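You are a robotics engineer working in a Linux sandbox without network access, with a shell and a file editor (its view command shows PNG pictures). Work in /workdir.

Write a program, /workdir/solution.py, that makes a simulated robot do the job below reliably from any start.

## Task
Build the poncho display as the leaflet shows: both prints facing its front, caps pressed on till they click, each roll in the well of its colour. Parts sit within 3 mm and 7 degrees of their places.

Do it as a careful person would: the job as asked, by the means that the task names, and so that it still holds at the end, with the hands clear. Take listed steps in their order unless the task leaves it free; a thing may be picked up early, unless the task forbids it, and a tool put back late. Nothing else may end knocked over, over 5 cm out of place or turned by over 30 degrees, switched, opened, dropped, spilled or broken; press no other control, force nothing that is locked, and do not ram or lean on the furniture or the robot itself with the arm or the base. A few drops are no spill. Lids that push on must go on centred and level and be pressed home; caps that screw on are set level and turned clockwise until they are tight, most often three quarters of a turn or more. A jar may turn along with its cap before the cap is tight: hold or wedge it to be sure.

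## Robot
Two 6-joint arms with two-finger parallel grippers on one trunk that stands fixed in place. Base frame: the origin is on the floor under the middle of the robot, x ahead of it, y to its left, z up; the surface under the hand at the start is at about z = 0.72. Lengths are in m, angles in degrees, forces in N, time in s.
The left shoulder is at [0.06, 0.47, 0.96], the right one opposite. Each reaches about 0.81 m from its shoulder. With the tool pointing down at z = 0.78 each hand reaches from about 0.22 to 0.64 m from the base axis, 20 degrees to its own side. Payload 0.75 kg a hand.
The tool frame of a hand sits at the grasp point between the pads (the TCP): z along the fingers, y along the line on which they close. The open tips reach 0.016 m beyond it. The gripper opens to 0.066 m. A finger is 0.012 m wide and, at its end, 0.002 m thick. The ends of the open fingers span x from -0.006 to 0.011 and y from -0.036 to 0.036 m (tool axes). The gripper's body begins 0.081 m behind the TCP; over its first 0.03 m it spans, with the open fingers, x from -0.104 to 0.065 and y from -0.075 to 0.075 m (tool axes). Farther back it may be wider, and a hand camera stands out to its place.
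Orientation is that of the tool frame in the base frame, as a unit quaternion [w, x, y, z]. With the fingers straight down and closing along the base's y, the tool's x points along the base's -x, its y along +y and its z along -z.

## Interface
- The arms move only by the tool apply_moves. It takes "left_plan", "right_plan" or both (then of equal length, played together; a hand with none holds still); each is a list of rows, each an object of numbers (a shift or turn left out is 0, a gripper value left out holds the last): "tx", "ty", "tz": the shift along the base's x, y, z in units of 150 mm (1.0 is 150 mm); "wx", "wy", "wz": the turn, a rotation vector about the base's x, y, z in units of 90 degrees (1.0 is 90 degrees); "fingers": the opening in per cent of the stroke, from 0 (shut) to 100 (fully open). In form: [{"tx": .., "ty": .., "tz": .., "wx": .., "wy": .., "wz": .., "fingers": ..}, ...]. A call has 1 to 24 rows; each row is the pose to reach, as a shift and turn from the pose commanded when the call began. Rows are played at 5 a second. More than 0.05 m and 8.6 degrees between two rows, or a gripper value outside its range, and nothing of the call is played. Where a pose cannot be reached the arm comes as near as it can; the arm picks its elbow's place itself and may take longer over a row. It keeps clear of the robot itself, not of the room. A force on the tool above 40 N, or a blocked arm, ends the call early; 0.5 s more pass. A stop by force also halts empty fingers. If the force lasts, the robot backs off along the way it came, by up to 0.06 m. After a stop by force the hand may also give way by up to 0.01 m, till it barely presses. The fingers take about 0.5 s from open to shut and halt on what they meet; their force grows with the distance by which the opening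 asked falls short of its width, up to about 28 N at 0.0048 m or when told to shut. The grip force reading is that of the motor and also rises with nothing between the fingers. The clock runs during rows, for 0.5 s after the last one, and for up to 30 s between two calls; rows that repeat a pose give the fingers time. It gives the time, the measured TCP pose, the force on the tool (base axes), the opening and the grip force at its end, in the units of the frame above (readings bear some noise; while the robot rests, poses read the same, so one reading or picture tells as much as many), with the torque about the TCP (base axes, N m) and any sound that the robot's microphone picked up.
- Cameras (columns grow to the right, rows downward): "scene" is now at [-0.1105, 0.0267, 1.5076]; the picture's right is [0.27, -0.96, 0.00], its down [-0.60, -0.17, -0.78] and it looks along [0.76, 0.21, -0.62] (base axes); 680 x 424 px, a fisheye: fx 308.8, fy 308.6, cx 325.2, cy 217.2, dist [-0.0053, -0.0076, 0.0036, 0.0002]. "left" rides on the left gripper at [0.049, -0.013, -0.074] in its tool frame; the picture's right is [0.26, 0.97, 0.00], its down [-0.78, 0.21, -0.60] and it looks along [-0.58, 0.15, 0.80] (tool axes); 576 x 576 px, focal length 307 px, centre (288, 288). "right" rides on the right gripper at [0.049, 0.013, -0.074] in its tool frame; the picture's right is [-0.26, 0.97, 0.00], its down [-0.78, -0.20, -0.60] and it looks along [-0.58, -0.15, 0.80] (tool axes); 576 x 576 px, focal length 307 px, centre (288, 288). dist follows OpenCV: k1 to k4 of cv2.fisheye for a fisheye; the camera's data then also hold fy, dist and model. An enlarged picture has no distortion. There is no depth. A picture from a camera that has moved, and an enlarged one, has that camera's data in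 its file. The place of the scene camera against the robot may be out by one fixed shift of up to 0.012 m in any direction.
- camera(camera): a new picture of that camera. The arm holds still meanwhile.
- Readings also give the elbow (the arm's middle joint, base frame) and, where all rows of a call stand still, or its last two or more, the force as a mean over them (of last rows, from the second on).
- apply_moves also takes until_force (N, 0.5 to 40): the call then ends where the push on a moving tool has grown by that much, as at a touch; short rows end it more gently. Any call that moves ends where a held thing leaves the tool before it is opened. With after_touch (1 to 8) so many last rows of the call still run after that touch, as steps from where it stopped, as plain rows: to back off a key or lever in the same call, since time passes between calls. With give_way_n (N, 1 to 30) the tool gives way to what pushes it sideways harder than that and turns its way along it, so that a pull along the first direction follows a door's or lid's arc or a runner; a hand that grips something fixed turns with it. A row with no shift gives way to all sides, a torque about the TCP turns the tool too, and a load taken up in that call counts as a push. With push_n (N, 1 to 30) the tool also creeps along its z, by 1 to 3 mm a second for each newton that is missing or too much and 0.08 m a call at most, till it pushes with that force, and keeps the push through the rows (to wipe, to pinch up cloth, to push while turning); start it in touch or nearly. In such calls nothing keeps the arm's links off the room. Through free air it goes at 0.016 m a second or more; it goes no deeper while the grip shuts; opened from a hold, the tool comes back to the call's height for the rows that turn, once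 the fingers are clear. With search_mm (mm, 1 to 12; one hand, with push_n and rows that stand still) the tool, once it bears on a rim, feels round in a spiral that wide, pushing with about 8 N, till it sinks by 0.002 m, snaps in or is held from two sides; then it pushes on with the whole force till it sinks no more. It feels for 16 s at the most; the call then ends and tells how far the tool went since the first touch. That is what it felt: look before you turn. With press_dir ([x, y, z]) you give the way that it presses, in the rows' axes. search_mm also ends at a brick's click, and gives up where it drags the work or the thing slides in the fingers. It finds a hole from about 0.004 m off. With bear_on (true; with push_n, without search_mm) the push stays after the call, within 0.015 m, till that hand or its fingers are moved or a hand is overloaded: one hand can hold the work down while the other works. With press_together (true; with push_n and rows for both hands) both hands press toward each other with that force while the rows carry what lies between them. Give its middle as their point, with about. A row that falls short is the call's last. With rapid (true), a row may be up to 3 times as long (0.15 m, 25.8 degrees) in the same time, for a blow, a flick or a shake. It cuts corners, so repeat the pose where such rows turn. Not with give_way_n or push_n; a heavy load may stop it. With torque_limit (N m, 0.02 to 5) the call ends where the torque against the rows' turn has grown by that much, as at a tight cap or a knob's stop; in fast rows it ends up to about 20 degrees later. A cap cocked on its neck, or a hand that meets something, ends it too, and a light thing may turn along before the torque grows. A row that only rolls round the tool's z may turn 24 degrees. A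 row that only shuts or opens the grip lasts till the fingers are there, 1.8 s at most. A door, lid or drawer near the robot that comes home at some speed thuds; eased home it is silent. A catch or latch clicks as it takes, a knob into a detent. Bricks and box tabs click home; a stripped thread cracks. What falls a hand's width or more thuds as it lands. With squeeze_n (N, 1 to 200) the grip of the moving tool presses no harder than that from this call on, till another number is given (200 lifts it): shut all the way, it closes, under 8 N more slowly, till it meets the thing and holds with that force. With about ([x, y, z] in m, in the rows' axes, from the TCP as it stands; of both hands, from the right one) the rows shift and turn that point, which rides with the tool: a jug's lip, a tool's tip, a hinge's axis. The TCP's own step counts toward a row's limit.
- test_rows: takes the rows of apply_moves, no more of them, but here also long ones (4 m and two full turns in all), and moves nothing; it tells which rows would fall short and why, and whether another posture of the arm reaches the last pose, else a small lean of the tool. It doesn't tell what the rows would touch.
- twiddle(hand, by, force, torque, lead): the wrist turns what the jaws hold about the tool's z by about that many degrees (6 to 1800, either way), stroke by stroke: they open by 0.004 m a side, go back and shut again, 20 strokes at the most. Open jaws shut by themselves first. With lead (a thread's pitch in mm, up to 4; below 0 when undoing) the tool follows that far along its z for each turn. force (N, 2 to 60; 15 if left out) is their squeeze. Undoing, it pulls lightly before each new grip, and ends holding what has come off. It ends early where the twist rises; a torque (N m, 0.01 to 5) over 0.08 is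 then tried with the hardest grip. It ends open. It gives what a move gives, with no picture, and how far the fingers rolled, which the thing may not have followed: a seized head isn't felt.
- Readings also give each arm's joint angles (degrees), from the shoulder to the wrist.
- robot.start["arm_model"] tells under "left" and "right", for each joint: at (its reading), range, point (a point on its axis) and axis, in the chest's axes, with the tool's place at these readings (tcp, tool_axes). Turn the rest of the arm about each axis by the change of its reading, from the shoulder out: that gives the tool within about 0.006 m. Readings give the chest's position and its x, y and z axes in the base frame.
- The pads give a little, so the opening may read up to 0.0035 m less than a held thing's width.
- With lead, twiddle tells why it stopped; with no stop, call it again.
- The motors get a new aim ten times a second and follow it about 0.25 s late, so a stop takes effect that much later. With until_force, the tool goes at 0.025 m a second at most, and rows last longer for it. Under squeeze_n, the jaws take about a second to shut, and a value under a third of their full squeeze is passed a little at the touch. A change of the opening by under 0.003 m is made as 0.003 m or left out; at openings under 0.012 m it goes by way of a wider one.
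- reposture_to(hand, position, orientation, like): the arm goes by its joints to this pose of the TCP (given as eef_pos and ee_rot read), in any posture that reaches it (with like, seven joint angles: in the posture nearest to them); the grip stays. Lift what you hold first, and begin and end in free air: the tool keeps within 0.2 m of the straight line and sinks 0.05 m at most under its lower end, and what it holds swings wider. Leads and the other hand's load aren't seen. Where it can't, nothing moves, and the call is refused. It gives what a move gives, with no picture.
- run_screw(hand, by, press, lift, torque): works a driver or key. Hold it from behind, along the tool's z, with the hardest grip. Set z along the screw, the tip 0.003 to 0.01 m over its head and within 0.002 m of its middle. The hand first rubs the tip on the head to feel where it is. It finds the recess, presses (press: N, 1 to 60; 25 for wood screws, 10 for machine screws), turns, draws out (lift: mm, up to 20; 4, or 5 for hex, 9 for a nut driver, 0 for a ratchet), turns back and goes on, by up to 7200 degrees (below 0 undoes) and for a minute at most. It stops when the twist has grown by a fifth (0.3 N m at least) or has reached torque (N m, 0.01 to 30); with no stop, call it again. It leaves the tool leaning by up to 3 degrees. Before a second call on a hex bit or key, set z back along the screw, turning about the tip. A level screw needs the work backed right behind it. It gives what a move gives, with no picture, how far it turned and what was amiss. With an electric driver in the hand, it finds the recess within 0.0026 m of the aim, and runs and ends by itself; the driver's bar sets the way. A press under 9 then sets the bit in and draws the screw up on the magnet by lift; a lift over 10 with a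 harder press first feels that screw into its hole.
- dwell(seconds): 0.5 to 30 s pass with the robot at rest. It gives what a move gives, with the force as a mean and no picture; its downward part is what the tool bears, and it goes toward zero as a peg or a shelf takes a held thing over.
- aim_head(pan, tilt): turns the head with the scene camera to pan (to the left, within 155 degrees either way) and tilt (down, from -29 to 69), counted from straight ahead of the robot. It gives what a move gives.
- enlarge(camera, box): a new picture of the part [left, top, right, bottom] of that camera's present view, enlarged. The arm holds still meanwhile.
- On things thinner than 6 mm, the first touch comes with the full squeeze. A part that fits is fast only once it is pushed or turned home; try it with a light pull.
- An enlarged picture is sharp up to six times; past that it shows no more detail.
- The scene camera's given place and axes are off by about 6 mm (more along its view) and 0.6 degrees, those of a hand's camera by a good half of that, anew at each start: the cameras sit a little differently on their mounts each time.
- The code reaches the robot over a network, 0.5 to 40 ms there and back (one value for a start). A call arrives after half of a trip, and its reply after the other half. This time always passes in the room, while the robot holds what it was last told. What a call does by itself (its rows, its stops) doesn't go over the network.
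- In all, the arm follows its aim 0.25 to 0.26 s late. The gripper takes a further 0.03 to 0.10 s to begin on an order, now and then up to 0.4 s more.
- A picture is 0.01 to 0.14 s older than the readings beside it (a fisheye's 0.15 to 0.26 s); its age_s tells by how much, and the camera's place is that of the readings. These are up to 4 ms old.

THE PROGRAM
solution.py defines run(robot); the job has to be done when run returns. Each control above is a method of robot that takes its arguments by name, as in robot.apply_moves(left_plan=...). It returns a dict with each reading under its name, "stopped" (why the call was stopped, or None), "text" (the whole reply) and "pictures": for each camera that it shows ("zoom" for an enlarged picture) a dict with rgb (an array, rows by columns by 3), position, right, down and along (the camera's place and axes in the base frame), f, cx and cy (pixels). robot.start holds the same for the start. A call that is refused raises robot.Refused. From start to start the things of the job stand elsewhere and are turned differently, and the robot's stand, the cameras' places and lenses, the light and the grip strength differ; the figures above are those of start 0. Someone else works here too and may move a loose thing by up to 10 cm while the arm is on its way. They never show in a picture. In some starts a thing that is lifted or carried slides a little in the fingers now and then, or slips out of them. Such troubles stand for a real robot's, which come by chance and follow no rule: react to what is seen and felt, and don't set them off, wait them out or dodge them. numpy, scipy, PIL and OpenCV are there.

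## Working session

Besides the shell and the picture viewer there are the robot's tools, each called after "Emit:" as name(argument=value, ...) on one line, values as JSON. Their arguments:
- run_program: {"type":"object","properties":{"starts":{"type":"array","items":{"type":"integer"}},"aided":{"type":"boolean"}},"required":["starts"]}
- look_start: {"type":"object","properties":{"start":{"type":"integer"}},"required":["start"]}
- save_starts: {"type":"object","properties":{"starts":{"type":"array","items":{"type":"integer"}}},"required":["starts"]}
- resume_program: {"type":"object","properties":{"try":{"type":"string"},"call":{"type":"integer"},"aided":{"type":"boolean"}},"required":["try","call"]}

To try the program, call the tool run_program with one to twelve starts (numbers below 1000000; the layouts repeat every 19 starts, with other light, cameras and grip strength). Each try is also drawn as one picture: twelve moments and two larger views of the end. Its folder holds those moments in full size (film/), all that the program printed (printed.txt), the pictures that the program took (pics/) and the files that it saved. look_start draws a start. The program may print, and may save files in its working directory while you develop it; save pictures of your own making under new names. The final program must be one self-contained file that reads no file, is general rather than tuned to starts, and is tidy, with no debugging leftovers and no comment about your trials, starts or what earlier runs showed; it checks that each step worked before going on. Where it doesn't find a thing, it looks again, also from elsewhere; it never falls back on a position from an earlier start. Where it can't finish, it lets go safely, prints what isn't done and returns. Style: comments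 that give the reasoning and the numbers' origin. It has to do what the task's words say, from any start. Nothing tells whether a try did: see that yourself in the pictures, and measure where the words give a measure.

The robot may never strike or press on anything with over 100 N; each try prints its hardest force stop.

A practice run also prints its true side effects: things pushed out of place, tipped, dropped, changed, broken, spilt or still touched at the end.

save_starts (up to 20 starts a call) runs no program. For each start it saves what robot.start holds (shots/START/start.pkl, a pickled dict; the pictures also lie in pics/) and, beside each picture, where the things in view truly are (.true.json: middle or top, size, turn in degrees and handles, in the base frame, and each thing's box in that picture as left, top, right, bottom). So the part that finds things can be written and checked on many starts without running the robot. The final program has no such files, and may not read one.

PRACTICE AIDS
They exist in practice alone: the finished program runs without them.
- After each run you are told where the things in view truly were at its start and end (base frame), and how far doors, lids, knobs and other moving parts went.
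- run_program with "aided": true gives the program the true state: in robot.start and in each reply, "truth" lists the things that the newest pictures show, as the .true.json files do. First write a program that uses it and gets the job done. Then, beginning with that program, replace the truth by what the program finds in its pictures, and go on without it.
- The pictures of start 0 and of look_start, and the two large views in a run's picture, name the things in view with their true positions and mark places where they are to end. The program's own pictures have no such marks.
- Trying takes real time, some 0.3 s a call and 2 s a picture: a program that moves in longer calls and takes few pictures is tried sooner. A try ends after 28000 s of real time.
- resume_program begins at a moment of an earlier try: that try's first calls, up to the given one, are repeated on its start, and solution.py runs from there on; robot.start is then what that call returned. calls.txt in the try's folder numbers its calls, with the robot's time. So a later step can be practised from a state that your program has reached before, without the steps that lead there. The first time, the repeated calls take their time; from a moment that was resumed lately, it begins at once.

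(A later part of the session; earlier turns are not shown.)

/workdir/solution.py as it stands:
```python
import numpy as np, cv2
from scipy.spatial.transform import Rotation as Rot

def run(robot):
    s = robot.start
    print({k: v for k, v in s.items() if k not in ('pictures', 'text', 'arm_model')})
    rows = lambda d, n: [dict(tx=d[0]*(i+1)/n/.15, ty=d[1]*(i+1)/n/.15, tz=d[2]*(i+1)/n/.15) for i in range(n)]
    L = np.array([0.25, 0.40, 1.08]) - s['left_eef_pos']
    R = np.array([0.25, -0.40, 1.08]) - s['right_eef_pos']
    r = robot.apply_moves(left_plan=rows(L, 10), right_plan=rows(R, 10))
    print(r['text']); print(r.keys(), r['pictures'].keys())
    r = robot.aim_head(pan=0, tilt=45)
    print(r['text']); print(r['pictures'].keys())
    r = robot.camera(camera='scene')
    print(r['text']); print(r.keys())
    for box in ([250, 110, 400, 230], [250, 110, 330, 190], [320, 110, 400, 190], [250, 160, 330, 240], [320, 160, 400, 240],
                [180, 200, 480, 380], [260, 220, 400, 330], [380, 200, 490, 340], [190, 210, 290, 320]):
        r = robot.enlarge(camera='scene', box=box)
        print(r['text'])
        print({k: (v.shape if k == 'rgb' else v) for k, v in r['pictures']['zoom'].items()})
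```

Emit:
run_program(starts=[1], aided=true)

```text
start 1: the program ran to its end; ended at 4 s after 12 calls; force stops 0; side effects: none; picture: runs/003_start1/film.png
truly, at the start (base frame, m): display plinth middle [0.522, 0.04, 0.749], turned -91.0 degrees; display sign middle [0.451, -0.176, 0.797], turned 179.0 degrees; shelf strip middle [0.335, 0.046, 0.749], turned -91.0 degrees; grooved post middle [0.525, -0.257, 0.812], turned 179.0 degrees; grooved post middle [0.44, -0.256, 0.812], turned 179.0 degrees; red poncho roll middle [0.353, 0.285, 0.776], turned -91.0 degrees; orange poncho roll middle [0.533, 0.283, 0.776], turned -91.0 degrees; yellow poncho roll middle [0.443, 0.284, 0.776], turned -91.0 degrees; green poncho roll middle [0.354, 0.375, 0.776], turned -91.0 degrees; blue poncho roll middle [0.534, 0.373, 0.776], turned -91.0 degrees; purple poncho roll middle [0.444, 0.374, 0.776], turned -91.0 degrees; drop cap middle [0.355, -0.231, 0.746], turned -108.0 degrees; drop cap middle [0.345, -0.31, 0.746], turned 89.0 degrees; grey parts board middle [0.45, 0.044, 0.733], turned -91.0 degrees
truly, at the end (base frame, m): display plinth middle [0.522, 0.04, 0.749], turned -91.0 degrees; display sign middle [0.451, -0.176, 0.797], turned 179.0 degrees; shelf strip middle [0.335, 0.046, 0.749], turned -91.0 degrees; grooved post middle [0.525, -0.257, 0.812], turned 179.0 degrees; grooved post middle [0.44, -0.256, 0.812], turned 179.0 degrees; red poncho roll middle [0.353, 0.285, 0.776], turned -91.0 degrees; orange poncho roll middle [0.533, 0.283, 0.776], turned -91.0 degrees; yellow poncho roll middle [0.443, 0.284, 0.776], turned -91.0 degrees; green poncho roll middle [0.354, 0.375, 0.776], turned -91.0 degrees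; blue poncho roll middle [0.534, 0.373, 0.776], turned -91.0 degrees; purple poncho roll middle [0.444, 0.374, 0.776], turned -91.0 degrees; drop cap middle [0.355, -0.231, 0.746], turned -108.0 degrees; drop cap middle [0.345, -0.31, 0.746], turned 89.0 degrees
4965]), 'right': array([ 7.e-04, -1.e+00,  0.e+00]), 'down': array([-7.063e-01, -5.000e-04, -7.079e-01]), 'along': array([ 7.079e-01,  5.000e-04, -7.063e-01]), 'f': 2412.1, 'cx': 633.5, 'cy': 893.2, 'age_s': 0.192, 'rgb': (680, 680, 3)}
7.81 times; it has an f, cx and cy of its own
{'position': array([-0.113 ,  0.    ,  1.4965]), 'right': array([ 7.e-04, -1.e+00,  0.e+00]), 'down': array([-7.063e-01, -5.000e-04, -7.079e-01]), 'along': array([ 7.079e-01,  5.000e-04, -7.063e-01]), 'f': 2412.1, 'cx': 49.4, 'cy': 893.2, 'age_s': 0.178, 'rgb': (680, 680, 3)}
8.21 times; it has an f, cx and cy of its own
{'position': array([-0.113 ,  0.    ,  1.4965]), 'right': array([ 7.e-04, -1.e+00,  0.e+00]), 'down': array([-7.063e-01, -5.000e-04, -7.079e-01]), 'along': array([ 7.079e-01,  5.000e-04, -7.063e-01]), 'f': 2536.7, 'cx': 639.1, 'cy': 487.2, 'age_s': 0.175, 'rgb': (680, 680, 3)}
8.21 times; it has an f, cx and cy of its own
{'position': array([-0.113 ,  0.    ,  1.4965]), 'right': array([ 7.e-04, -1.e+00,  0.e+00]), 'down': array([-7.063e-01, -5.000e-04, -7.079e-01]), 'along': array([ 7.079e-01,  5.000e-04, -7.063e-01]), 'f': 2536.7, 'cx': 44.1, 'cy': 486.6, 'age_s': 0.181, 'rgb': (680, 680, 3)}
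1.85 times; it has an f, cx and cy of its own
{'position': array([-0.113 ,  0.    ,  1.4965]), 'right': array([ 7.e-04, -1.e+00,  0.e+00]), 'down': array([-7.063e-01, -5.000e-04, -7.079e-01]), 'along': array([ 7.079e-01,  5.000e-04, -7.063e-01]), 'f': 572.0, 'cx': 326.7, 'cy': 171.5, 'age_s': 0.168, 'rgb': (680, 680, 3)}
4.55 times; it has an f, cx and cy of its own
{'position': array([-0.113 ,  0.    ,  1.4965]), 'right': array([ 6.e-04, -1.e+00,  0.e+00]), 'down': array([-7.063e-01, -5.000e-04, -7.079e-01]), 'along': array([ 7.079e-01,  5.000e-04, -7.063e-01]), 'f': 1404.1, 'cx': 315.4, 'cy': 58.8, 'age_s': 0.174, 'rgb': (680, 680, 3)}
4.12 times; it has an f, cx and cy of its own
{'position': array([-0.113 ,  0.    ,  1.4965]), 'right': array([ 6.e-04, -1.e+00,  0.e+00]), 'down': array([-7.063e-01, -5.000e-04, -7.079e-01]), 'along': array([ 7.079e-01,  5.000e-04, -7.063e-01]), 'f': 1273.7, 'cx': -177.4, 'cy': 79.0, 'age_s': 0.171, 'rgb': (680, 680, 3)}
5.54 times; it has an f, cx and cy of its own
{'position': array([-0.113 ,  0.    ,  1.4965]), 'right': array([ 6.e-04, -1.e+00,  0.e+00]), 'down': array([-7.063e-01, -5.000e-04, -7.079e-01]), 'along': array([ 7.079e-01,  5.000e-04, -7.063e-01]), 'f': 1712.0, 'cx': 856.5, 'cy': 42.7, 'age_s': 0.177, 'rgb': (680, 680, 3)}
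```

```bash
cd /workdir; ls -R runs/003_start1 | head -70; head -c 5000 runs/003_start1/printed.txt; cat runs/003_start1/calls.txt
```

```text
runs/003_start1:
calls.txt
film
film.png
pics
printed.txt
solution.py

runs/003_start1/film:
00_0s.png
01_0s.png
02_0s.png
03_4s.png
04_4s.png
05_4s.png
06_4s.png
07_4s.png
08_4s.png
09_4s.png
10_4s.png
11_4s.png

runs/003_start1/pics:
000_left.json
000_left.png
000_right.json
000_right.png
000_scene.json
000_scene.png
003_scene.json
003_scene.png
004_zoom.json
004_zoom.png
005_zoom.json
005_zoom.png
006_zoom.json
006_zoom.png
007_zoom.json
007_zoom.png
008_zoom.json
008_zoom.png
009_zoom.json
009_zoom.png
010_zoom.json
010_zoom.png
011_zoom.json
011_zoom.png
012_zoom.json
012_zoom.png
{'stopped': None, 'time_s': 0.0, 'left_eef_pos': [0.3127, 0.1652, 1.0892], 'left_ee_rot': [-0.004, 0.001, 1.0, 0.006], 'left_ft_force': [-1.4, -0.3, -0.1], 'left_wrist_torque': [-0.02, 0.01, 0.0], 'left_grip_width': 0.066, 'left_grip_force': 0.1, 'left_joint angles': [50.3, 8.2, 0.0, 74.0, 0.0, 98.7, 50.2], 'left_elbow': [0.1251, 0.3919, 1.2479], 'right_eef_pos': [0.3291, -0.1268, 1.0371], 'right_ee_rot': [-0.004, -0.002, 1.0, -0.006], 'right_ft_force': [0.7, 1.3, 0.0], 'right_wrist_torque': [-0.04, 0.04, 0.0], 'right_grip_width': 0.066, 'right_grip_force': 0.0, 'right_joint angles': [51.9, 15.8, 0.0, 73.3, 0.0, 91.8, 51.6], 'right_elbow': [0.1459, -0.3599, 1.2319], 'chest position': [0.0001, -0.0002, 0.9599], 'chest axes': [[1.0, 0.0, 0.0], [0.0, 1.0, 0.0], [0.0, 0.0, 1.0]], 'head pan, tilt': [23.7, 57.8], 'truth': [{'name': 'display plinth', 'centre': [0.522, 0.04, 0.749], 'size': [0.33, 0.144, 0.04], 'yaw': -91.0, 'tilt': 0, 'foot_top_z': [0.729, 0.769]}, {'name': 'display sign', 'centre': [0.451, -0.176, 0.797], 'size': [0.272, 0.005, 0.136],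 'yaw': 179.0, 'tilt': 0, 'foot_top_z': [0.729, 0.865]}, {'name': 'shelf strip', 'centre': [0.335, 0.046, 0.749], 'size': [0.2, 0.005, 0.04], 'yaw': -91.0, 'tilt': 0, 'foot_top_z': [0.729, 0.769]}, {'name': 'grooved post', 'centre': [0.525, -0.257, 0.812], 'size': [0.022, 0.022, 0.167], 'yaw': 179.0, 'tilt': 0, 'foot_top_z': [0.729, 0.896]}, {'name': 'grooved post', 'centre': [0.44, -0.256, 0.812], 'size': [0.022, 0.022, 0.167], 'yaw': 179.0, 'tilt': 0, 'foot_top_z': [0.729, 0.896]}, {'name': 'red poncho roll', 'centre': [0.353, 0.285, 0.776], 'size': [0.038, 0.038, 0.095], 'yaw': -91.0, 'tilt': 0, 'foot_top_z': [0.729, 0.824]}, {'name': 'orange poncho roll', 'centre': [0.533, 0.283, 0.776], 'size': [0.038, 0.038, 0.095], 'yaw': -91.0, 'tilt': 0, 'foot_top_z': [0.729, 0.824]}, {'name': 'yellow poncho roll', 'centre': [0.443, 0.284, 0.776], 'size': [0.038, 0.038, 0.095], 'yaw': -91.0, 'tilt': 0, 'foot_top_z': [0.729, 0.824]}, {'name': 'green poncho roll', 'centre': [0.354, 0.375, 0.776], 'size': [0.038, 0.038, 0.095], 'yaw': -91.0, 'tilt': 0, 'foot_top_z': [0.729, 0.824]}, {'name': 'blue poncho roll', 'centre': [0.534, 0.373, 0.776], 'size': [0.038, 0.038, 0.095], 'yaw': -91.0, 'tilt': 0, 'foot_top_z': [0.729, 0.824]}, {'name': 'purple poncho roll', 'centre': [0.444, 0.374, 0.776], 'size': [0.038, 0.038, 0.095], 'yaw': -91.0, 'tilt': 0, 'foot_top_z': [0.729, 0.824]}, {'name': 'drop cap', 'centre': [0.355, -0.231, 0.746], 'size': [0.031, 0.03, 0.034], 'yaw': -108.0, 'tilt': 0, 'foot_top_z': [0.729, 0.763]}, {'name': 'drop cap', 'centre': [0.345, -0.31, 0.746], 'size': [0.031, 0.03, 0.034], 'yaw': 89.0, 'tilt': 0, 'foot_top_z': [0.729, 0.763]}, {'name': 'grey parts board', 'centre': [0.45, 0.044, 0.733], 'size': [0.84, 0.34, 0.027], 'yaw': -91.0, 'tilt': 0, 'foot_top_z': [0.72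, 0.747]}]}
time_s: 2.6
left_eef_pos: [0.2498, 0.3967, 1.0843]
left_ee_rot: [-0.001, 0.002, 1.0, 0.001]
left_ft_force: [4.5, -2.1, 1.6]
left_wrist_torque: [-0.24, -0.3, 0.01]
left_grip_width: 0.066
left_grip_force: 0.0
left_joint angles: [21.1, -29.1, 0.0, 112.8, 0.0, 96.5, 20.9]
left_elbow: [-0.0279, 0.5041, 1.2511]
right_eef_pos: [0.2526, -0.3976, 1.0852]
right_ee_rot: [-0.002, -0.002, 1.0, 0.0]
right_ft_force: [5.6, 2.8, 3.5]
right_wrist_torque: [0.12, -0.34, -0.02]
right_grip_width: 0.066
right_grip_force: 0.1
right_joint angles: [20.6, -28.7, 0.0, 112.3, 0.1, 96.6, 20.4]
right_elbow: [-0.026, -0.5023, 1.2518]
left joints allow a turn about the tool's z of: [190.0, -150.0]
right joints allow a turn about the tool's z of: [150.0, -190.0]
chest position: [0.0001, -0.0002, 0.9599]
chest axes: [[1.0, 0.0, 0.0], [0.0, 1.0, 0.0], [0.0, 0.0, 1.0]]
head pan, tilt: [23.7, 57.8]
dict_keys(['stopped', 'text', 'time_s', 'left_eef_pos', 'left_ee_rot', 'left_ft_force', 'left_wrist_torque', 'left_grip_width', 'left_grip_force', 'left_joint angles', 'left_elbow', 'right_eef_pos', 'right_ee_rot', 'right_ft_force', 'right_wrist_torque', 'right_grip_width', 'right_grip_force', 'right_joint angles', 'right_elbow', "left joints allow a turn about the tool's z of", "right joints allow a turn about the tool's z of", 'chest position', 'chest axes', 'head pan, tilt', 'truth', 'pictures']) dict_keys([])
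time_s: 3.9
left_eef_pos: [0.2496, 0.3977, 1.0844]
left_ee_rot: [-0.002, 0.002, 1.0, 0.001]
left_ft_force: [5.3, -2.5, 1.8]
left_wrist_torque: [-0.19, -0.27, 0.03]
left_grip_width: 0.066
left_grip_force: 0.0
left_joint angles: [21.0, -29.2, 0.0, 112.8, 0.0, 96.6, 20.7]
left_elbow: [-0.0279, 0.5041, 1.2511]
right_eef_pos: [0.2518, -0.3984, 1.0853]
right_ee_rot: [-0.003, -0.003, 1.0, -0.001]
right_ft_force: [6.4, 3.6, 2.7]
right_wrist_torque: [0.11, -0.32, -0.03]
right_grip_width: 0.066
right_grip_force: 0.1
right_joint angles: [20.4, -28.8, 0.0, 112.4, 0.1, 96.7, 20.1]
right_elbow: [-0.0269, -0.5021, 1.252]
chest position: [0.0001, -0.0002, 0.9599]
chest axes: [[1.0, 0.0, 0.0], [0.0, 1.0, 0.0], [0.0, 0.0, 1.0]]
head pan,1 2.6 s apply_moves
2 3.9 s aim_head
3 3.9 s camera
4 3.9 s enlarge
5 4.0 s enlarge
6 4.0 s enlarge
7 4.0 s enlarge
8 4.1 s enlarge
9 4.1 s enlarge
10 4.1 s enlarge
11 4.2 s enlarge
12 4.2 s enlarge
```

View /workdir/runs/003_start1/pics/004_zoom.png

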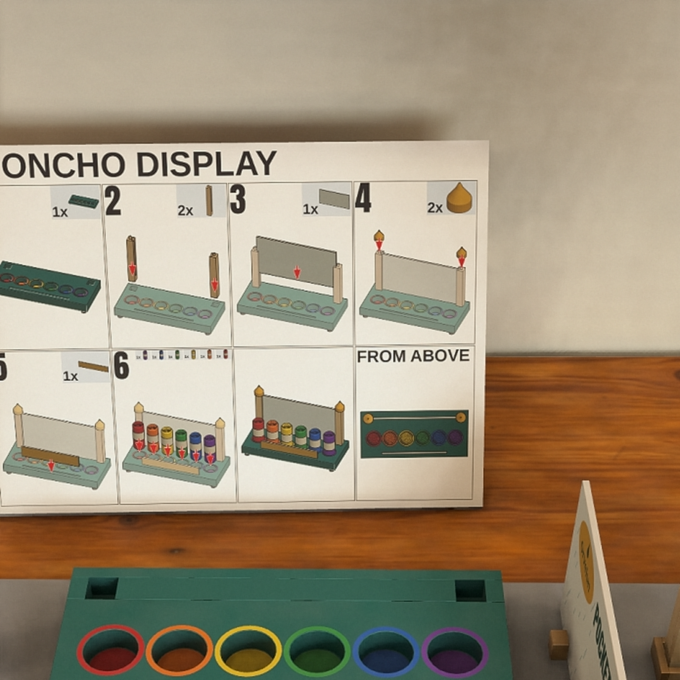

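```bash
cd /workdir; cat > mont.py <<'EOF'
import sys, cv2, numpy as np
def mont(files, out, cols=2, size=None):
    ims=[]
    for f in files:
        im=cv2.imread(f) if isinstance(f,str) else f
        if size: 
            s=size/max(im.shape[:2]); im=cv2.resize(im,None,fx=s,fy=s,interpolation=cv2.INTER_AREA)
        im=im.copy()
        if isinstance(f,str): cv2.putText(im,f.split('/')[-1][:-4],(3,14),0,0.5,(0,255,255),1)
        ims.append(im)
    h=max(i.shape[0] for i in ims); w=max(i.shape[1] for i in ims)
    rows=(len(ims)+cols-1)//cols
    g=np.zeros((rows*h,cols*w,3),np.uint8)
    for k,i in enumerate(ims):
        g[k//cols*h:k//cols*h+i.shape[0],k%cols*w:k%cols*w+i.shape[1]]=i
    cv2.imwrite(out,g)
if __name__=='__main__':
    mont(sys.argv[3:],'/workdir/pics/m.png',int(sys.argv[1]),int(sys.argv[2]) or None)
EOF
python3 mont.py 2 0 runs/003_start1/pics/00[5678]_zoom.png; cp pics/m.png pics/m1.png;  python3 mont.py 2 0 runs/003_start1/pics/0{09,10,11,12}_zoom.png
```

```text
(no output)
```

View /workdir/pics/m1.png

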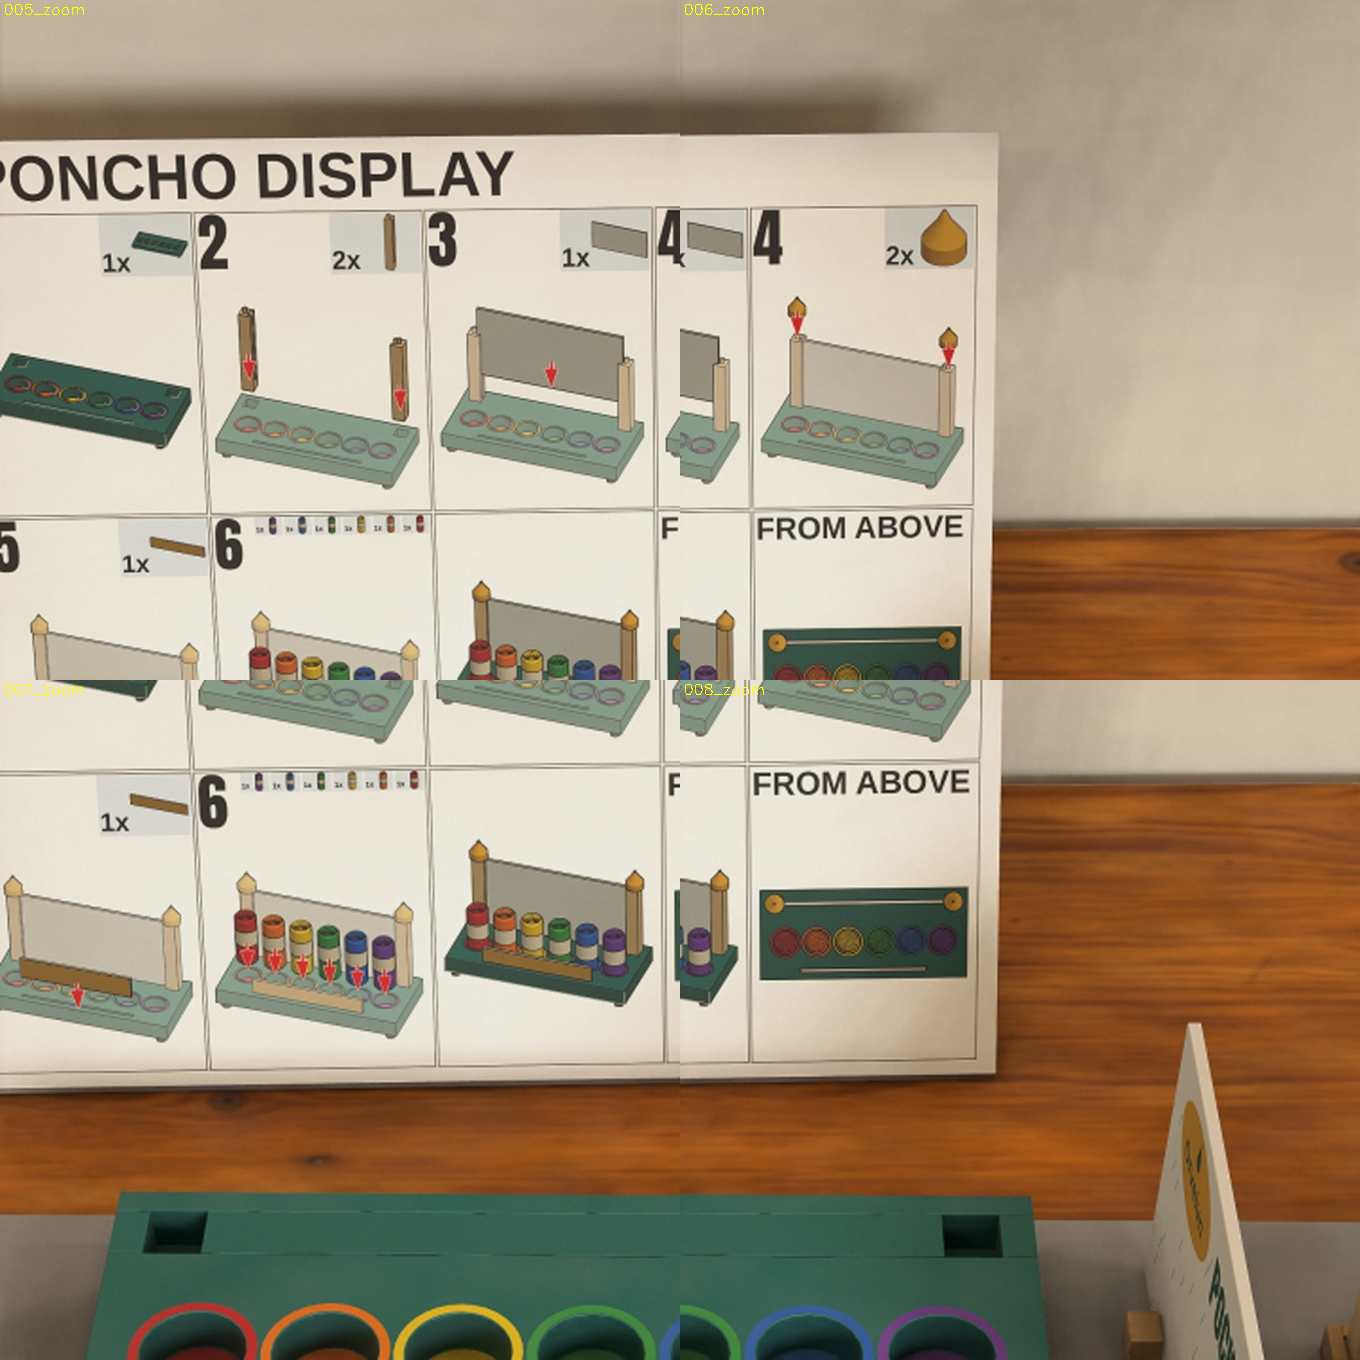

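View /workdir/pics/m.png

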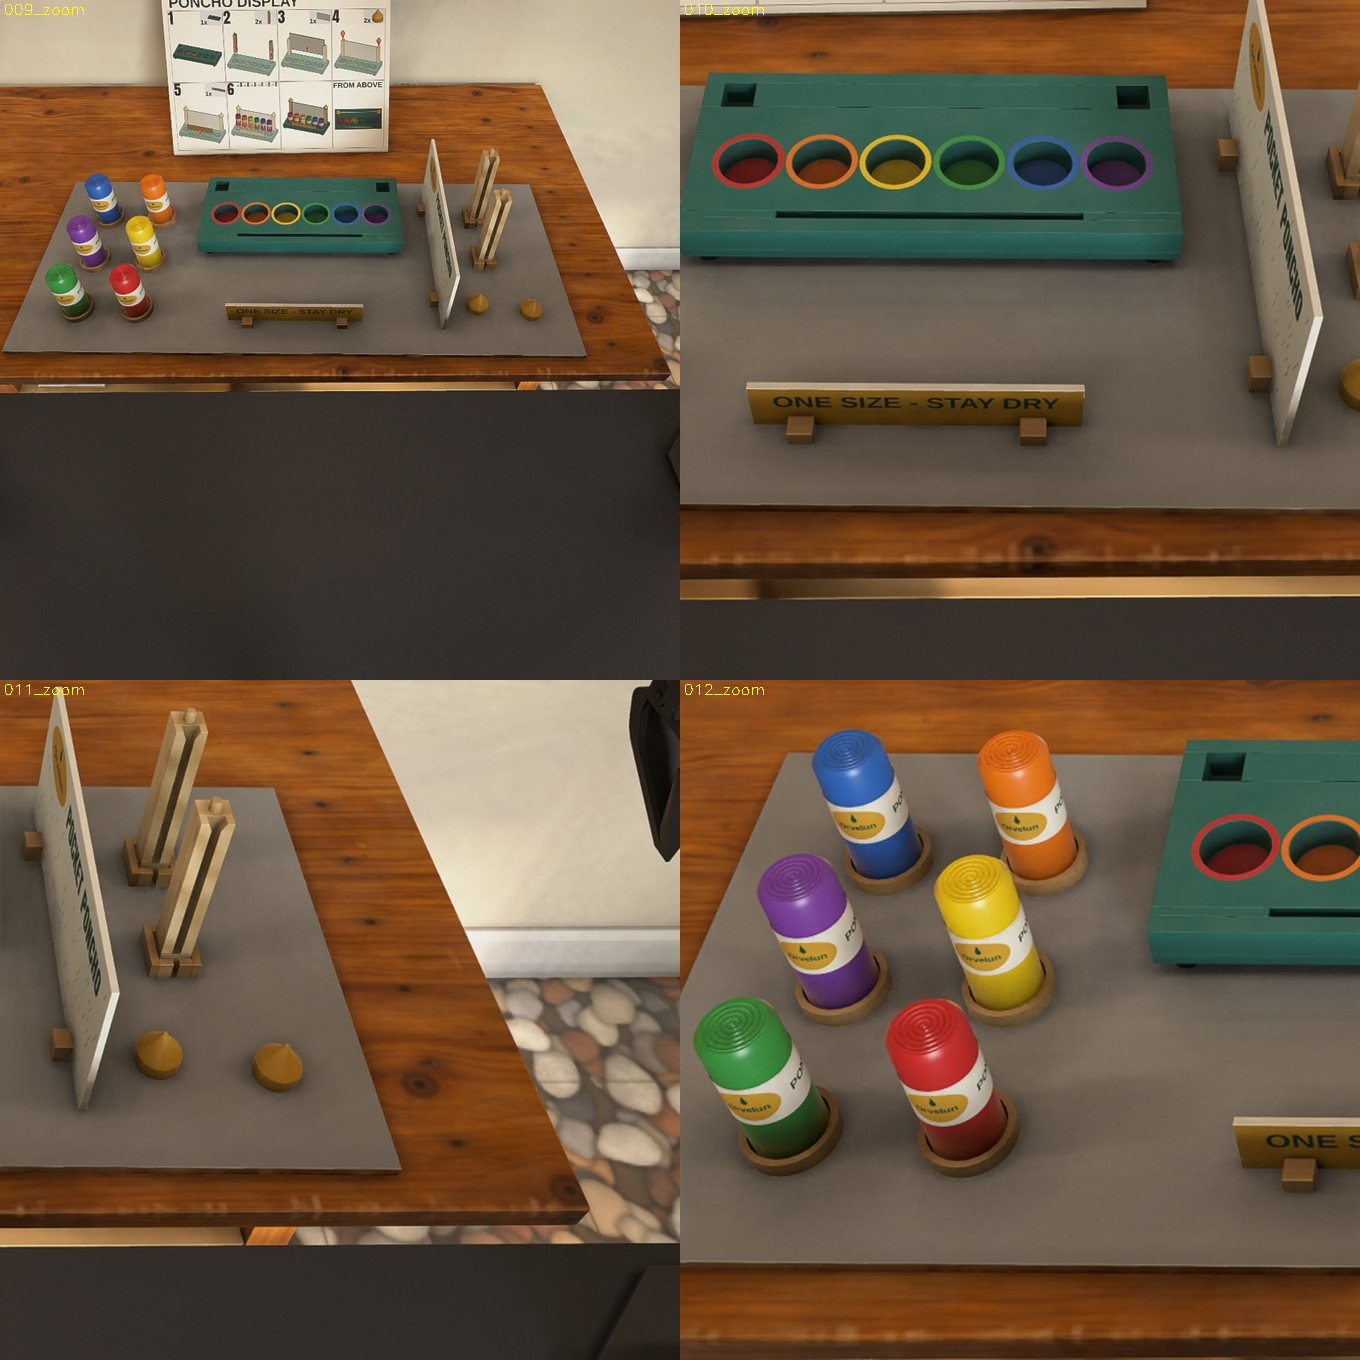

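```bash
cd /workdir; cat > explib.py <<'EOF'
import numpy as np, cv2, pickle
from scipy.spatial.transform import Rotation as Rot
np.set_printoptions(precision=4, suppress=True, linewidth=160)
def quat(q): return Rot.from_quat([q[1], q[2], q[3], q[0]]).as_matrix()
def rv(v): return Rot.from_rotvec(v).as_matrix()
def logr(R): return Rot.from_matrix(R).as_rotvec()
def tool(heading, tilt, top=False):
    """heading: direction in which the fingers lean (deg), tilt from straight down; top: camera on the upper side"""
    R = np.diag([-1., 1, -1])
    if top: R = np.diag([1., -1, -1])
    return rv([0, 0, np.radians(heading)]) @ rv([0, -np.radians(tilt), 0]) @ R
class Bot:
    def __init__(s, robot):
        s.r = robot; s.last = robot.start; s.log = []
        s.p = {h: np.array(s.last[h + '_eef_pos']) for h in ('left', 'right')}
        s.R = {h: quat(s.last[h + '_ee_rot']) for h in ('left', 'right')}
    def pose(s, h): return np.array(s.last[h + '_eef_pos']), quat(s.last[h + '_ee_rot'])
    def note(s, r, tag=''):
        if 'left_eef_pos' in r: s.last = r
        return r
    def move(s, h, p=None, R=None, fingers=None, step=.04, hold=0, via=None, **kw):
        p0, R0 = s.p[h], s.R[h]
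        p = p0 if p is None else np.array(p, float); R = R0 if R is None else R
        w = logr(R @ R0.T)
        n = max(1, int(np.ceil(max(np.linalg.norm(p - p0) / step, np.degrees(np.linalg.norm(w)) / 8))))
        poses = [(p0 + (p - p0) * k / n, rv(w * k / n) @ R0) for k in range(1, n + 1)]
        poses += [poses[-1]] * hold
        while poses:
            part, poses = poses[:20], poses[20:]
            rows = []
            for a, A in part:
                t = (a - s.p[h]) / .15; ww = logr(A @ s.R[h].T) / (np.pi / 2)
                row = dict(zip('tx ty tz wx wy wz'.split(), map(float, [*t, *ww])))
                if fingers is not None: row['fingers'] = fingers
                rows.append(row)
            r = s.note(s.r.apply_moves(**{h + '_plan': rows}, **kw))
            s.p[h], s.R[h] = part[-1]
            if r['stopped']:
                print('STOP', r['stopped']); s.p[h], s.R[h] = s.pose(h); break
        return r
    def show(s, h, tag=''):
        p, R = s.pose(h); r = s.last
        print(tag, 't', r['time_s'], 'p', p, 'err mm', np.round((p - s.p[h]) * 1e3, 1), 'deg', np.round(np.degrees(logr(R @ s.R[h].T)), 1), 'F', r[h + '_ft_force'], 'T', r[h + '_wrist_torque'], 'w', r[h + '_grip_width'], r[h + '_grip_force'], 'q', r[h + '_joint angles'])
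    def extra(s):
        t = [l for l in s.last['text'].split('\n') if not l.startswith(('time_s', 'left', 'right', 'chest', 'head'))]
        if t: print('   text:', t)
    def pic(s, cam, box=None, tag=''):
        r = s.r.camera(camera=cam) if box is None else s.r.enlarge(camera=cam, box=box)
        pic = r['pictures'][cam if box is None else 'zoom']
        s.log.append(dict(cam=cam, box=box, tag=tag, pic=pic, truth=r.get('truth'), state={k: v for k, v in s.last.items() if k not in ('pictures', 'text', 'truth')}, cmd=(dict(s.p), dict(s.R))))
        return pic
    def save(s): pickle.dump(s.log, open('log.pkl', 'wb'))
def things(robot, name): return [t for t in robot.start['truth'] if name in t['name']]
EOF
cat > e1.py <<'EOF'
def run(robot):
    b = Bot(robot)
    b.move('left', [0.25, 0.40, 1.08]); b.move('right', [0.25, -0.40, 1.08])
    b.note(robot.aim_head(pan=0, tilt=50))
    b.pic('scene'); b.pic('scene', [260, 190, 400, 300]); b.pic('scene', [370, 170, 480, 300])
    P = np.array(things(robot, 'plinth')[0]['centre'])
    full = [0, 0, 576, 576]
    # plinth from above
    for k, (p, R) in enumerate([([.33, -.10, .90], tool(0, 0)), ([.36, -.15, .84], tool(0, 0)), ([.44, -.14, .82], tool(0, 0)), ([.33, -.08, .83], tool(0,0))]):
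        b.move('right', p, R, hold=2); b.show('right', k)
        b.pic('right'); b.pic('right', [100, 0, 476, 300])
    b.move('right', [.33, -.1, 1.0])
    post = min(things(robot, 'post'), key=lambda t: t['centre'][0])['centre']
    b.move('right', [post[0] - .02, post[1], .99])
    b.move('right', [post[0] - .02, post[1], .93], hold=2); b.show('right')
    b.pic('right'); b.pic('right', [188, 80, 388, 280])
    b.move('right', [post[0] - .06, post[1], .90], hold=2); b.show('right')
    b.pic('right'); b.pic('right', [188, 180, 388, 380])
    cap = min(things(robot, 'cap'), key=lambda t: t['centre'][1])['centre']
    b.move('right', [cap[0] - .04, cap[1], .9])
    b.move('right', [cap[0] - .04, cap[1], .79], hold=2); b.show('right')
    b.pic('right'); b.pic('right', [188, 180, 388, 380]); b.pic('scene', [330, 170, 480, 320])
    b.save()
EOF
cat > use.sh <<'EOF'
#!/bin/bash
cat explib.py "$@" > solution.py
EOF
chmod +x use.sh; ./use.sh e1.py
```

```text
(no output)
```

Emit:
run_program(starts=[5], aided=true)

```text
start 5: the program ran to its end; ended at 22 s after 31 calls; force stops 0; side effects: none; picture: runs/004_start5/film.png
truly, at the start (base frame, m): display plinth middle [0.439, -0.01, 0.749], turned -90.0 degrees; display sign middle [0.395, -0.23, 0.797], turned -180.0 degrees; shelf strip middle [0.274, -0.011, 0.749], turned -90.0 degrees; grooved post middle [0.471, -0.31, 0.812], turned -180.0 degrees; grooved post middle [0.386, -0.31, 0.812], turned -180.0 degrees; red poncho roll middle [0.287, 0.229, 0.776], turned -90.0 degrees; orange poncho roll middle [0.467, 0.23, 0.776], turned -90.0 degrees; yellow poncho roll middle [0.377, 0.23, 0.776], turned -90.0 degrees; green poncho roll middle [0.287, 0.319, 0.776], turned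 -90.0 degrees; blue poncho roll middle [0.467, 0.32, 0.776], turned -90.0 degrees; purple poncho roll middle [0.377, 0.32, 0.776], turned -90.0 degrees; drop cap middle [0.29, -0.296, 0.746], turned 90.0 degrees; drop cap middle [0.291, -0.366, 0.746], turned 90.0 degrees; grey parts board middle [0.389, -0.01, 0.733], turned -90.0 degrees
truly, at the end (base frame, m): display plinth middle [0.439, -0.01, 0.749], turned -90.0 degrees; display sign middle [0.395, -0.23, 0.797], turned -180.0 degrees; shelf strip middle [0.274, -0.011, 0.749], turned -90.0 degrees; grooved post middle [0.471, -0.31, 0.812], turned -180.0 degrees; grooved post middle [0.386, -0.31, 0.812], turned -180.0 degrees; red poncho roll middle [0.287, 0.229, 0.776], turned -90.0 degrees; orange poncho roll middle [0.467, 0.23, 0.776], turned -90.0 degrees; yellow poncho roll middle [0.377, 0.23, 0.776], turned -90.0 degrees; green poncho roll middle [0.287, 0.319, 0.776], turned -90.0 degrees; blue poncho roll middle [0.467, 0.32, 0.776], turned -90.0 degrees; purple poncho roll middle [0.377, 0.32, 0.776], turned -90.0 degrees; drop cap middle [0.29, -0.296, 0.746], turned 90.0 degrees; drop cap middle [0.291, -0.366, 0.746], turned 90.0 degrees; grey parts board middle [0.389, -0.01, 0.733], turned -90.0 degrees
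0 t 8.2 p [ 0.3294 -0.1025  0.9006] err mm [-0.6 -2.5  0.6] deg [-0.2  0.1  0. ] F [-6.7, -9.0, -0.2] T [-0.12, 0.18, -0.04] w 0.066 0.0 q [53.8, 24.1, 0.0, 87.2, 0.0, 69.0, 53.7]
1 t 9.7 p [ 0.3594 -0.151   0.8455] err mm [-0.6 -1.   5.5] deg [ 0.3 -0.3 -0.2] F [0.3, 1.5, 4.3] T [-0.18, 0.18, 0.0] w 0.066 0.1 q [46.8, 25.3, 0.0, 97.0, 0.0, 57.1, 47.0]
2 t 11.3 p [ 0.4363 -0.1418  0.82  ] err mm [-3.7 -1.8  0. ] deg [-0.  -0.  -0.2] F [-10.1, -8.8, 1.1] T [0.15, -0.27, 0.01] w 0.066 0.1 q [41.1, 38.4, 0.0, 79.0, 0.1, 62.6, 41.2]
3 t 13.1 p [ 0.3253 -0.0821  0.8203] err mm [-4.7 -2.1 -9.7] deg [-0.9  0.5  0.2] F [8.7, 13.0, -4.4] T [-0.18, 0.23, -0.05] w 0.066 0.1 q [55.7, 34.0, 0.0, 87.2, -0.1, 59.9, 55.4]
 t 17.8 p [ 0.3658 -0.3095  0.9373] err mm [-0.2  0.5  7.3] deg [ 0.5 -0.5 -0.1] F [1.1, 1.0, 4.1] T [-0.19, 0.2, 0.05] w 0.066 0.2 q [27.6, 1.8, 0.0, 112.0, 0.3, 65.7, 27.5]
 t 19.2 p [ 0.3255 -0.3102  0.902 ] err mm [-0.5 -0.2  2. ] deg [-0.   0.3  0. ] F [9.6, 5.9, -0.8] T [-0.2, 0.23, 0.09] w 0.066 0.1 q [30.9, -0.5, 0.0, 122.5, 0.2, 58.4, 30.7]
 t 21.9 p [ 0.25   -0.3651  0.7977] err mm [-1.   0.9  7.7] deg [ 0.6 -0.6  0. ] F [1.5, -0.8, 5.1] T [-0.17, 0.16, 0.11] w 0.066 0.0 q [28.6, 1.3, 0.0, 149.1, 0.5, 28.8, 28.1]
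```

```bash
cd /workdir; ls runs/004_start5 runs/004_start5/pics | grep -v json | tr '\n' ' '; python3 mont.py 3 640 runs/004_start5/pics/0{08,09,11,12,14,15}_*.png; cp pics/m.png pics/m1.png; python3 mont.py 3 640 runs/004_start5/pics/0{22,23,25,26,30,31}_*.png
```

```text
runs/004_start5: calls.txt film film.png log.pkl pics printed.txt solution.py  runs/004_start5/pics: 000_left.png 000_right.png 000_scene.png 005_scene.png 006_zoom.png 007_zoom.png 009_right.png 010_zoom.png 012_right.png 013_zoom.png 016_right.png 017_zoom.png 019_right.png 020_zoom.png 025_right.png 026_zoom.png 028_right.png 029_zoom.png 033_right.png 034_zoom.png 035_zoom.png [ WARN:0@0.009] global loadsave.cpp:275 findDecoder imread_('runs/004_start5/pics/008_*.png'): can't open/read file: check file path/integrity
Traceback (most recent call last):
  File "/workdir/mont.py", line 18, in <module>
    mont(sys.argv[3:],'/workdir/pics/m.png',int(sys.argv[1]),int(sys.argv[2]) or None)
    ~~~~^^^^^^^^^^^^^^^^^^^^^^^^^^^^^^^^^^^^^^^^^^^^^^^^^^^^^^^^^^^^^^^^^^^^^^^^^^^^^^
  File "/workdir/mont.py", line 7, in mont
    s=size/max(im.shape[:2]); im=cv2.resize(im,None,fx=s,fy=s,interpolation=cv2.INTER_AREA)
               ^^^^^^^^
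AttributeError: 'NoneType' object has no attribute 'shape'
[ WARN:0@0.009] global loadsave.cpp:275 findDecoder imread_('runs/004_start5/pics/022_*.png'): can't open/read file: check file path/integrity
Traceback (most recent call last):
  File "/workdir/mont.py", line 18, in <module>
    mont(sys.argv[3:],'/workdir/pics/m.png',int(sys.argv[1]),int(sys.argv[2]) or None)
    ~~~~^^^^^^^^^^^^^^^^^^^^^^^^^^^^^^^^^^^^^^^^^^^^^^^^^^^^^^^^^^^^^^^^^^^^^^^^^^^^^^
  File "/workdir/mont.py", line 7, in mont
    s=size/max(im.shape[:2]); im=cv2.resize(im,None,fx=s,fy=s,interpolation=cv2.INTER_AREA)
               ^^^^^^^^
AttributeError: 'NoneType' object has no attribute 'shape'
```

View /workdir/pics/m1.png

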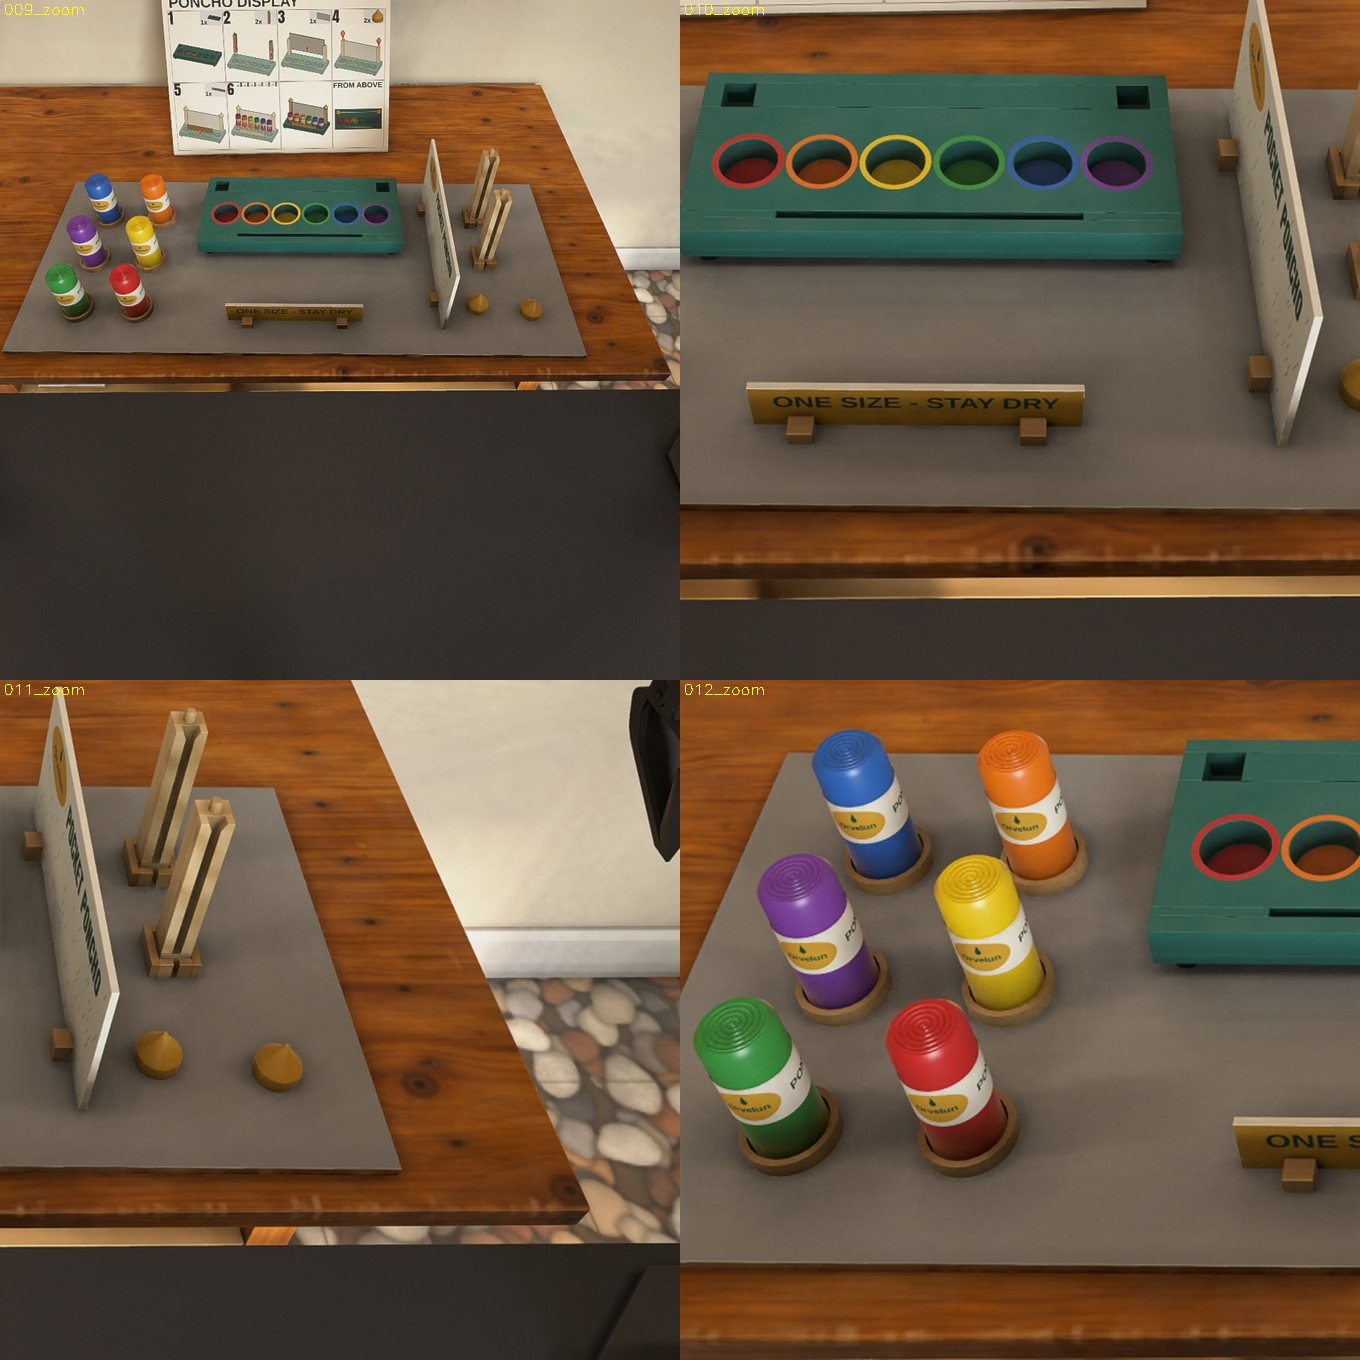

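View /workdir/pics/m.png

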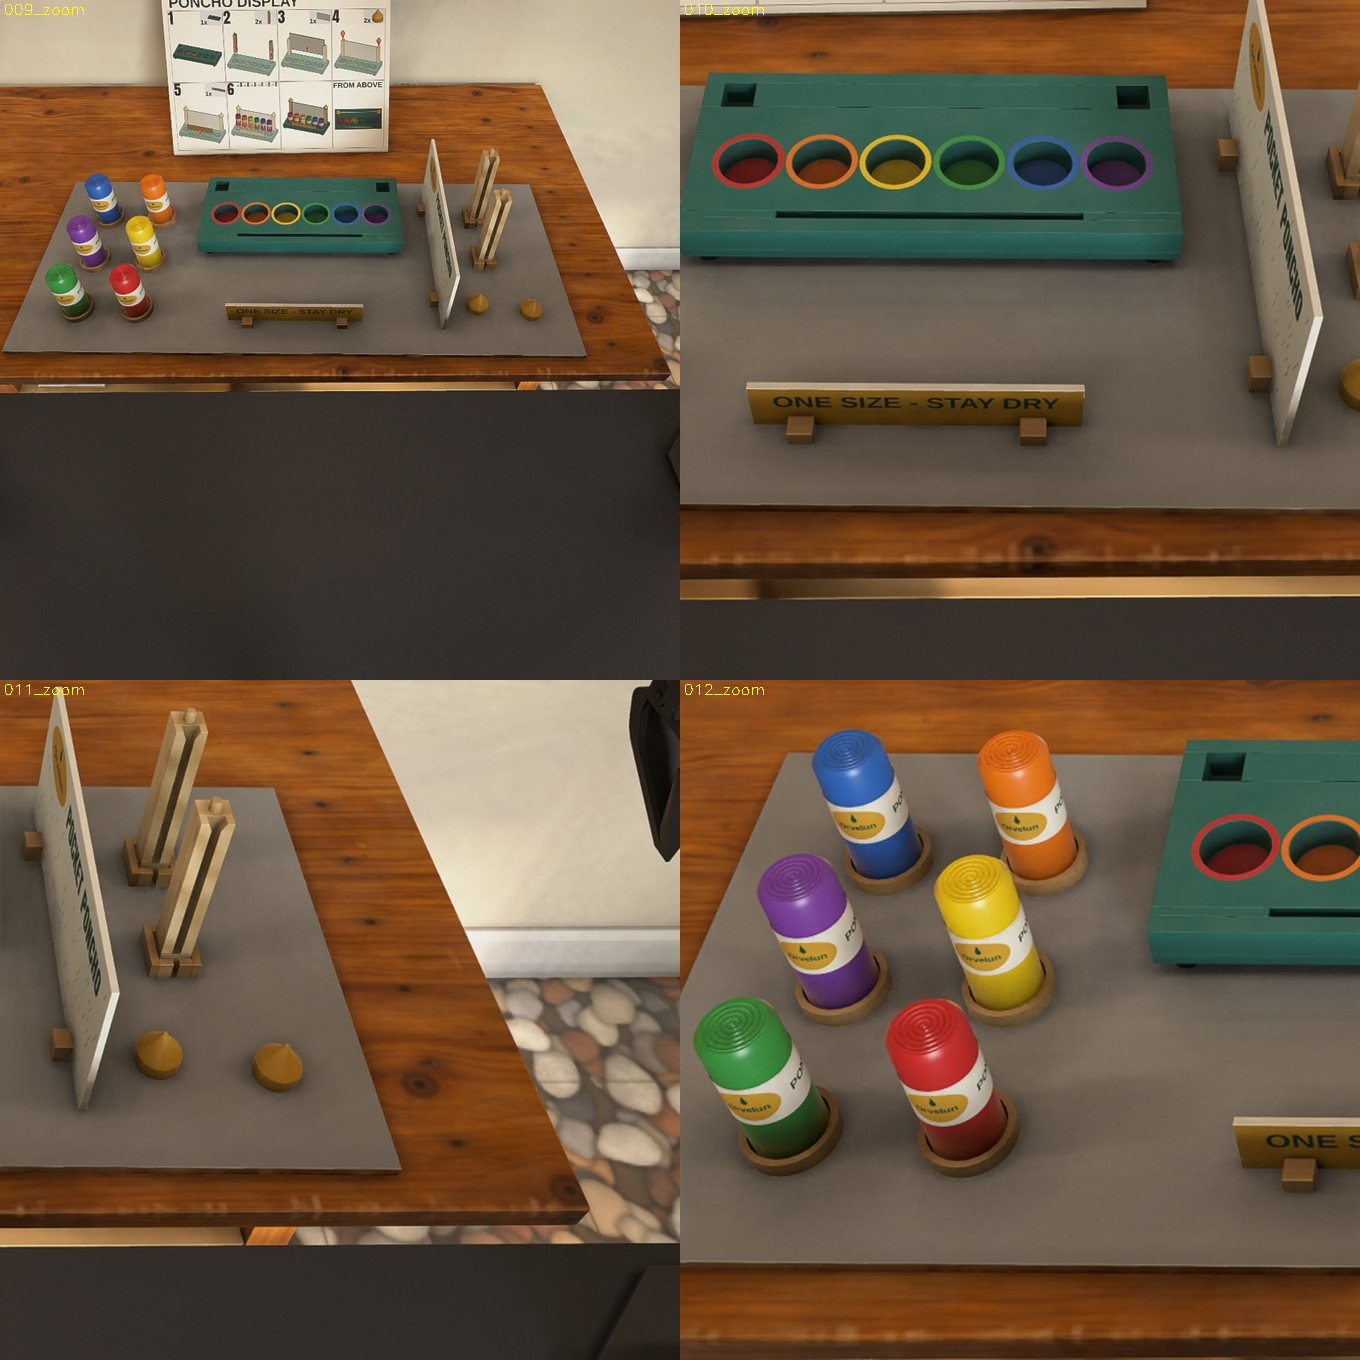

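```bash
cd /workdir; python3 mont.py 3 600 runs/004_start5/pics/0{09,12,16,17,19,20}_*.png; cp pics/m.png pics/m1.png; python3 mont.py 3 600 runs/004_start5/pics/0{25,26,29,33,34,35}_*.png
```

```text
(no output)
```

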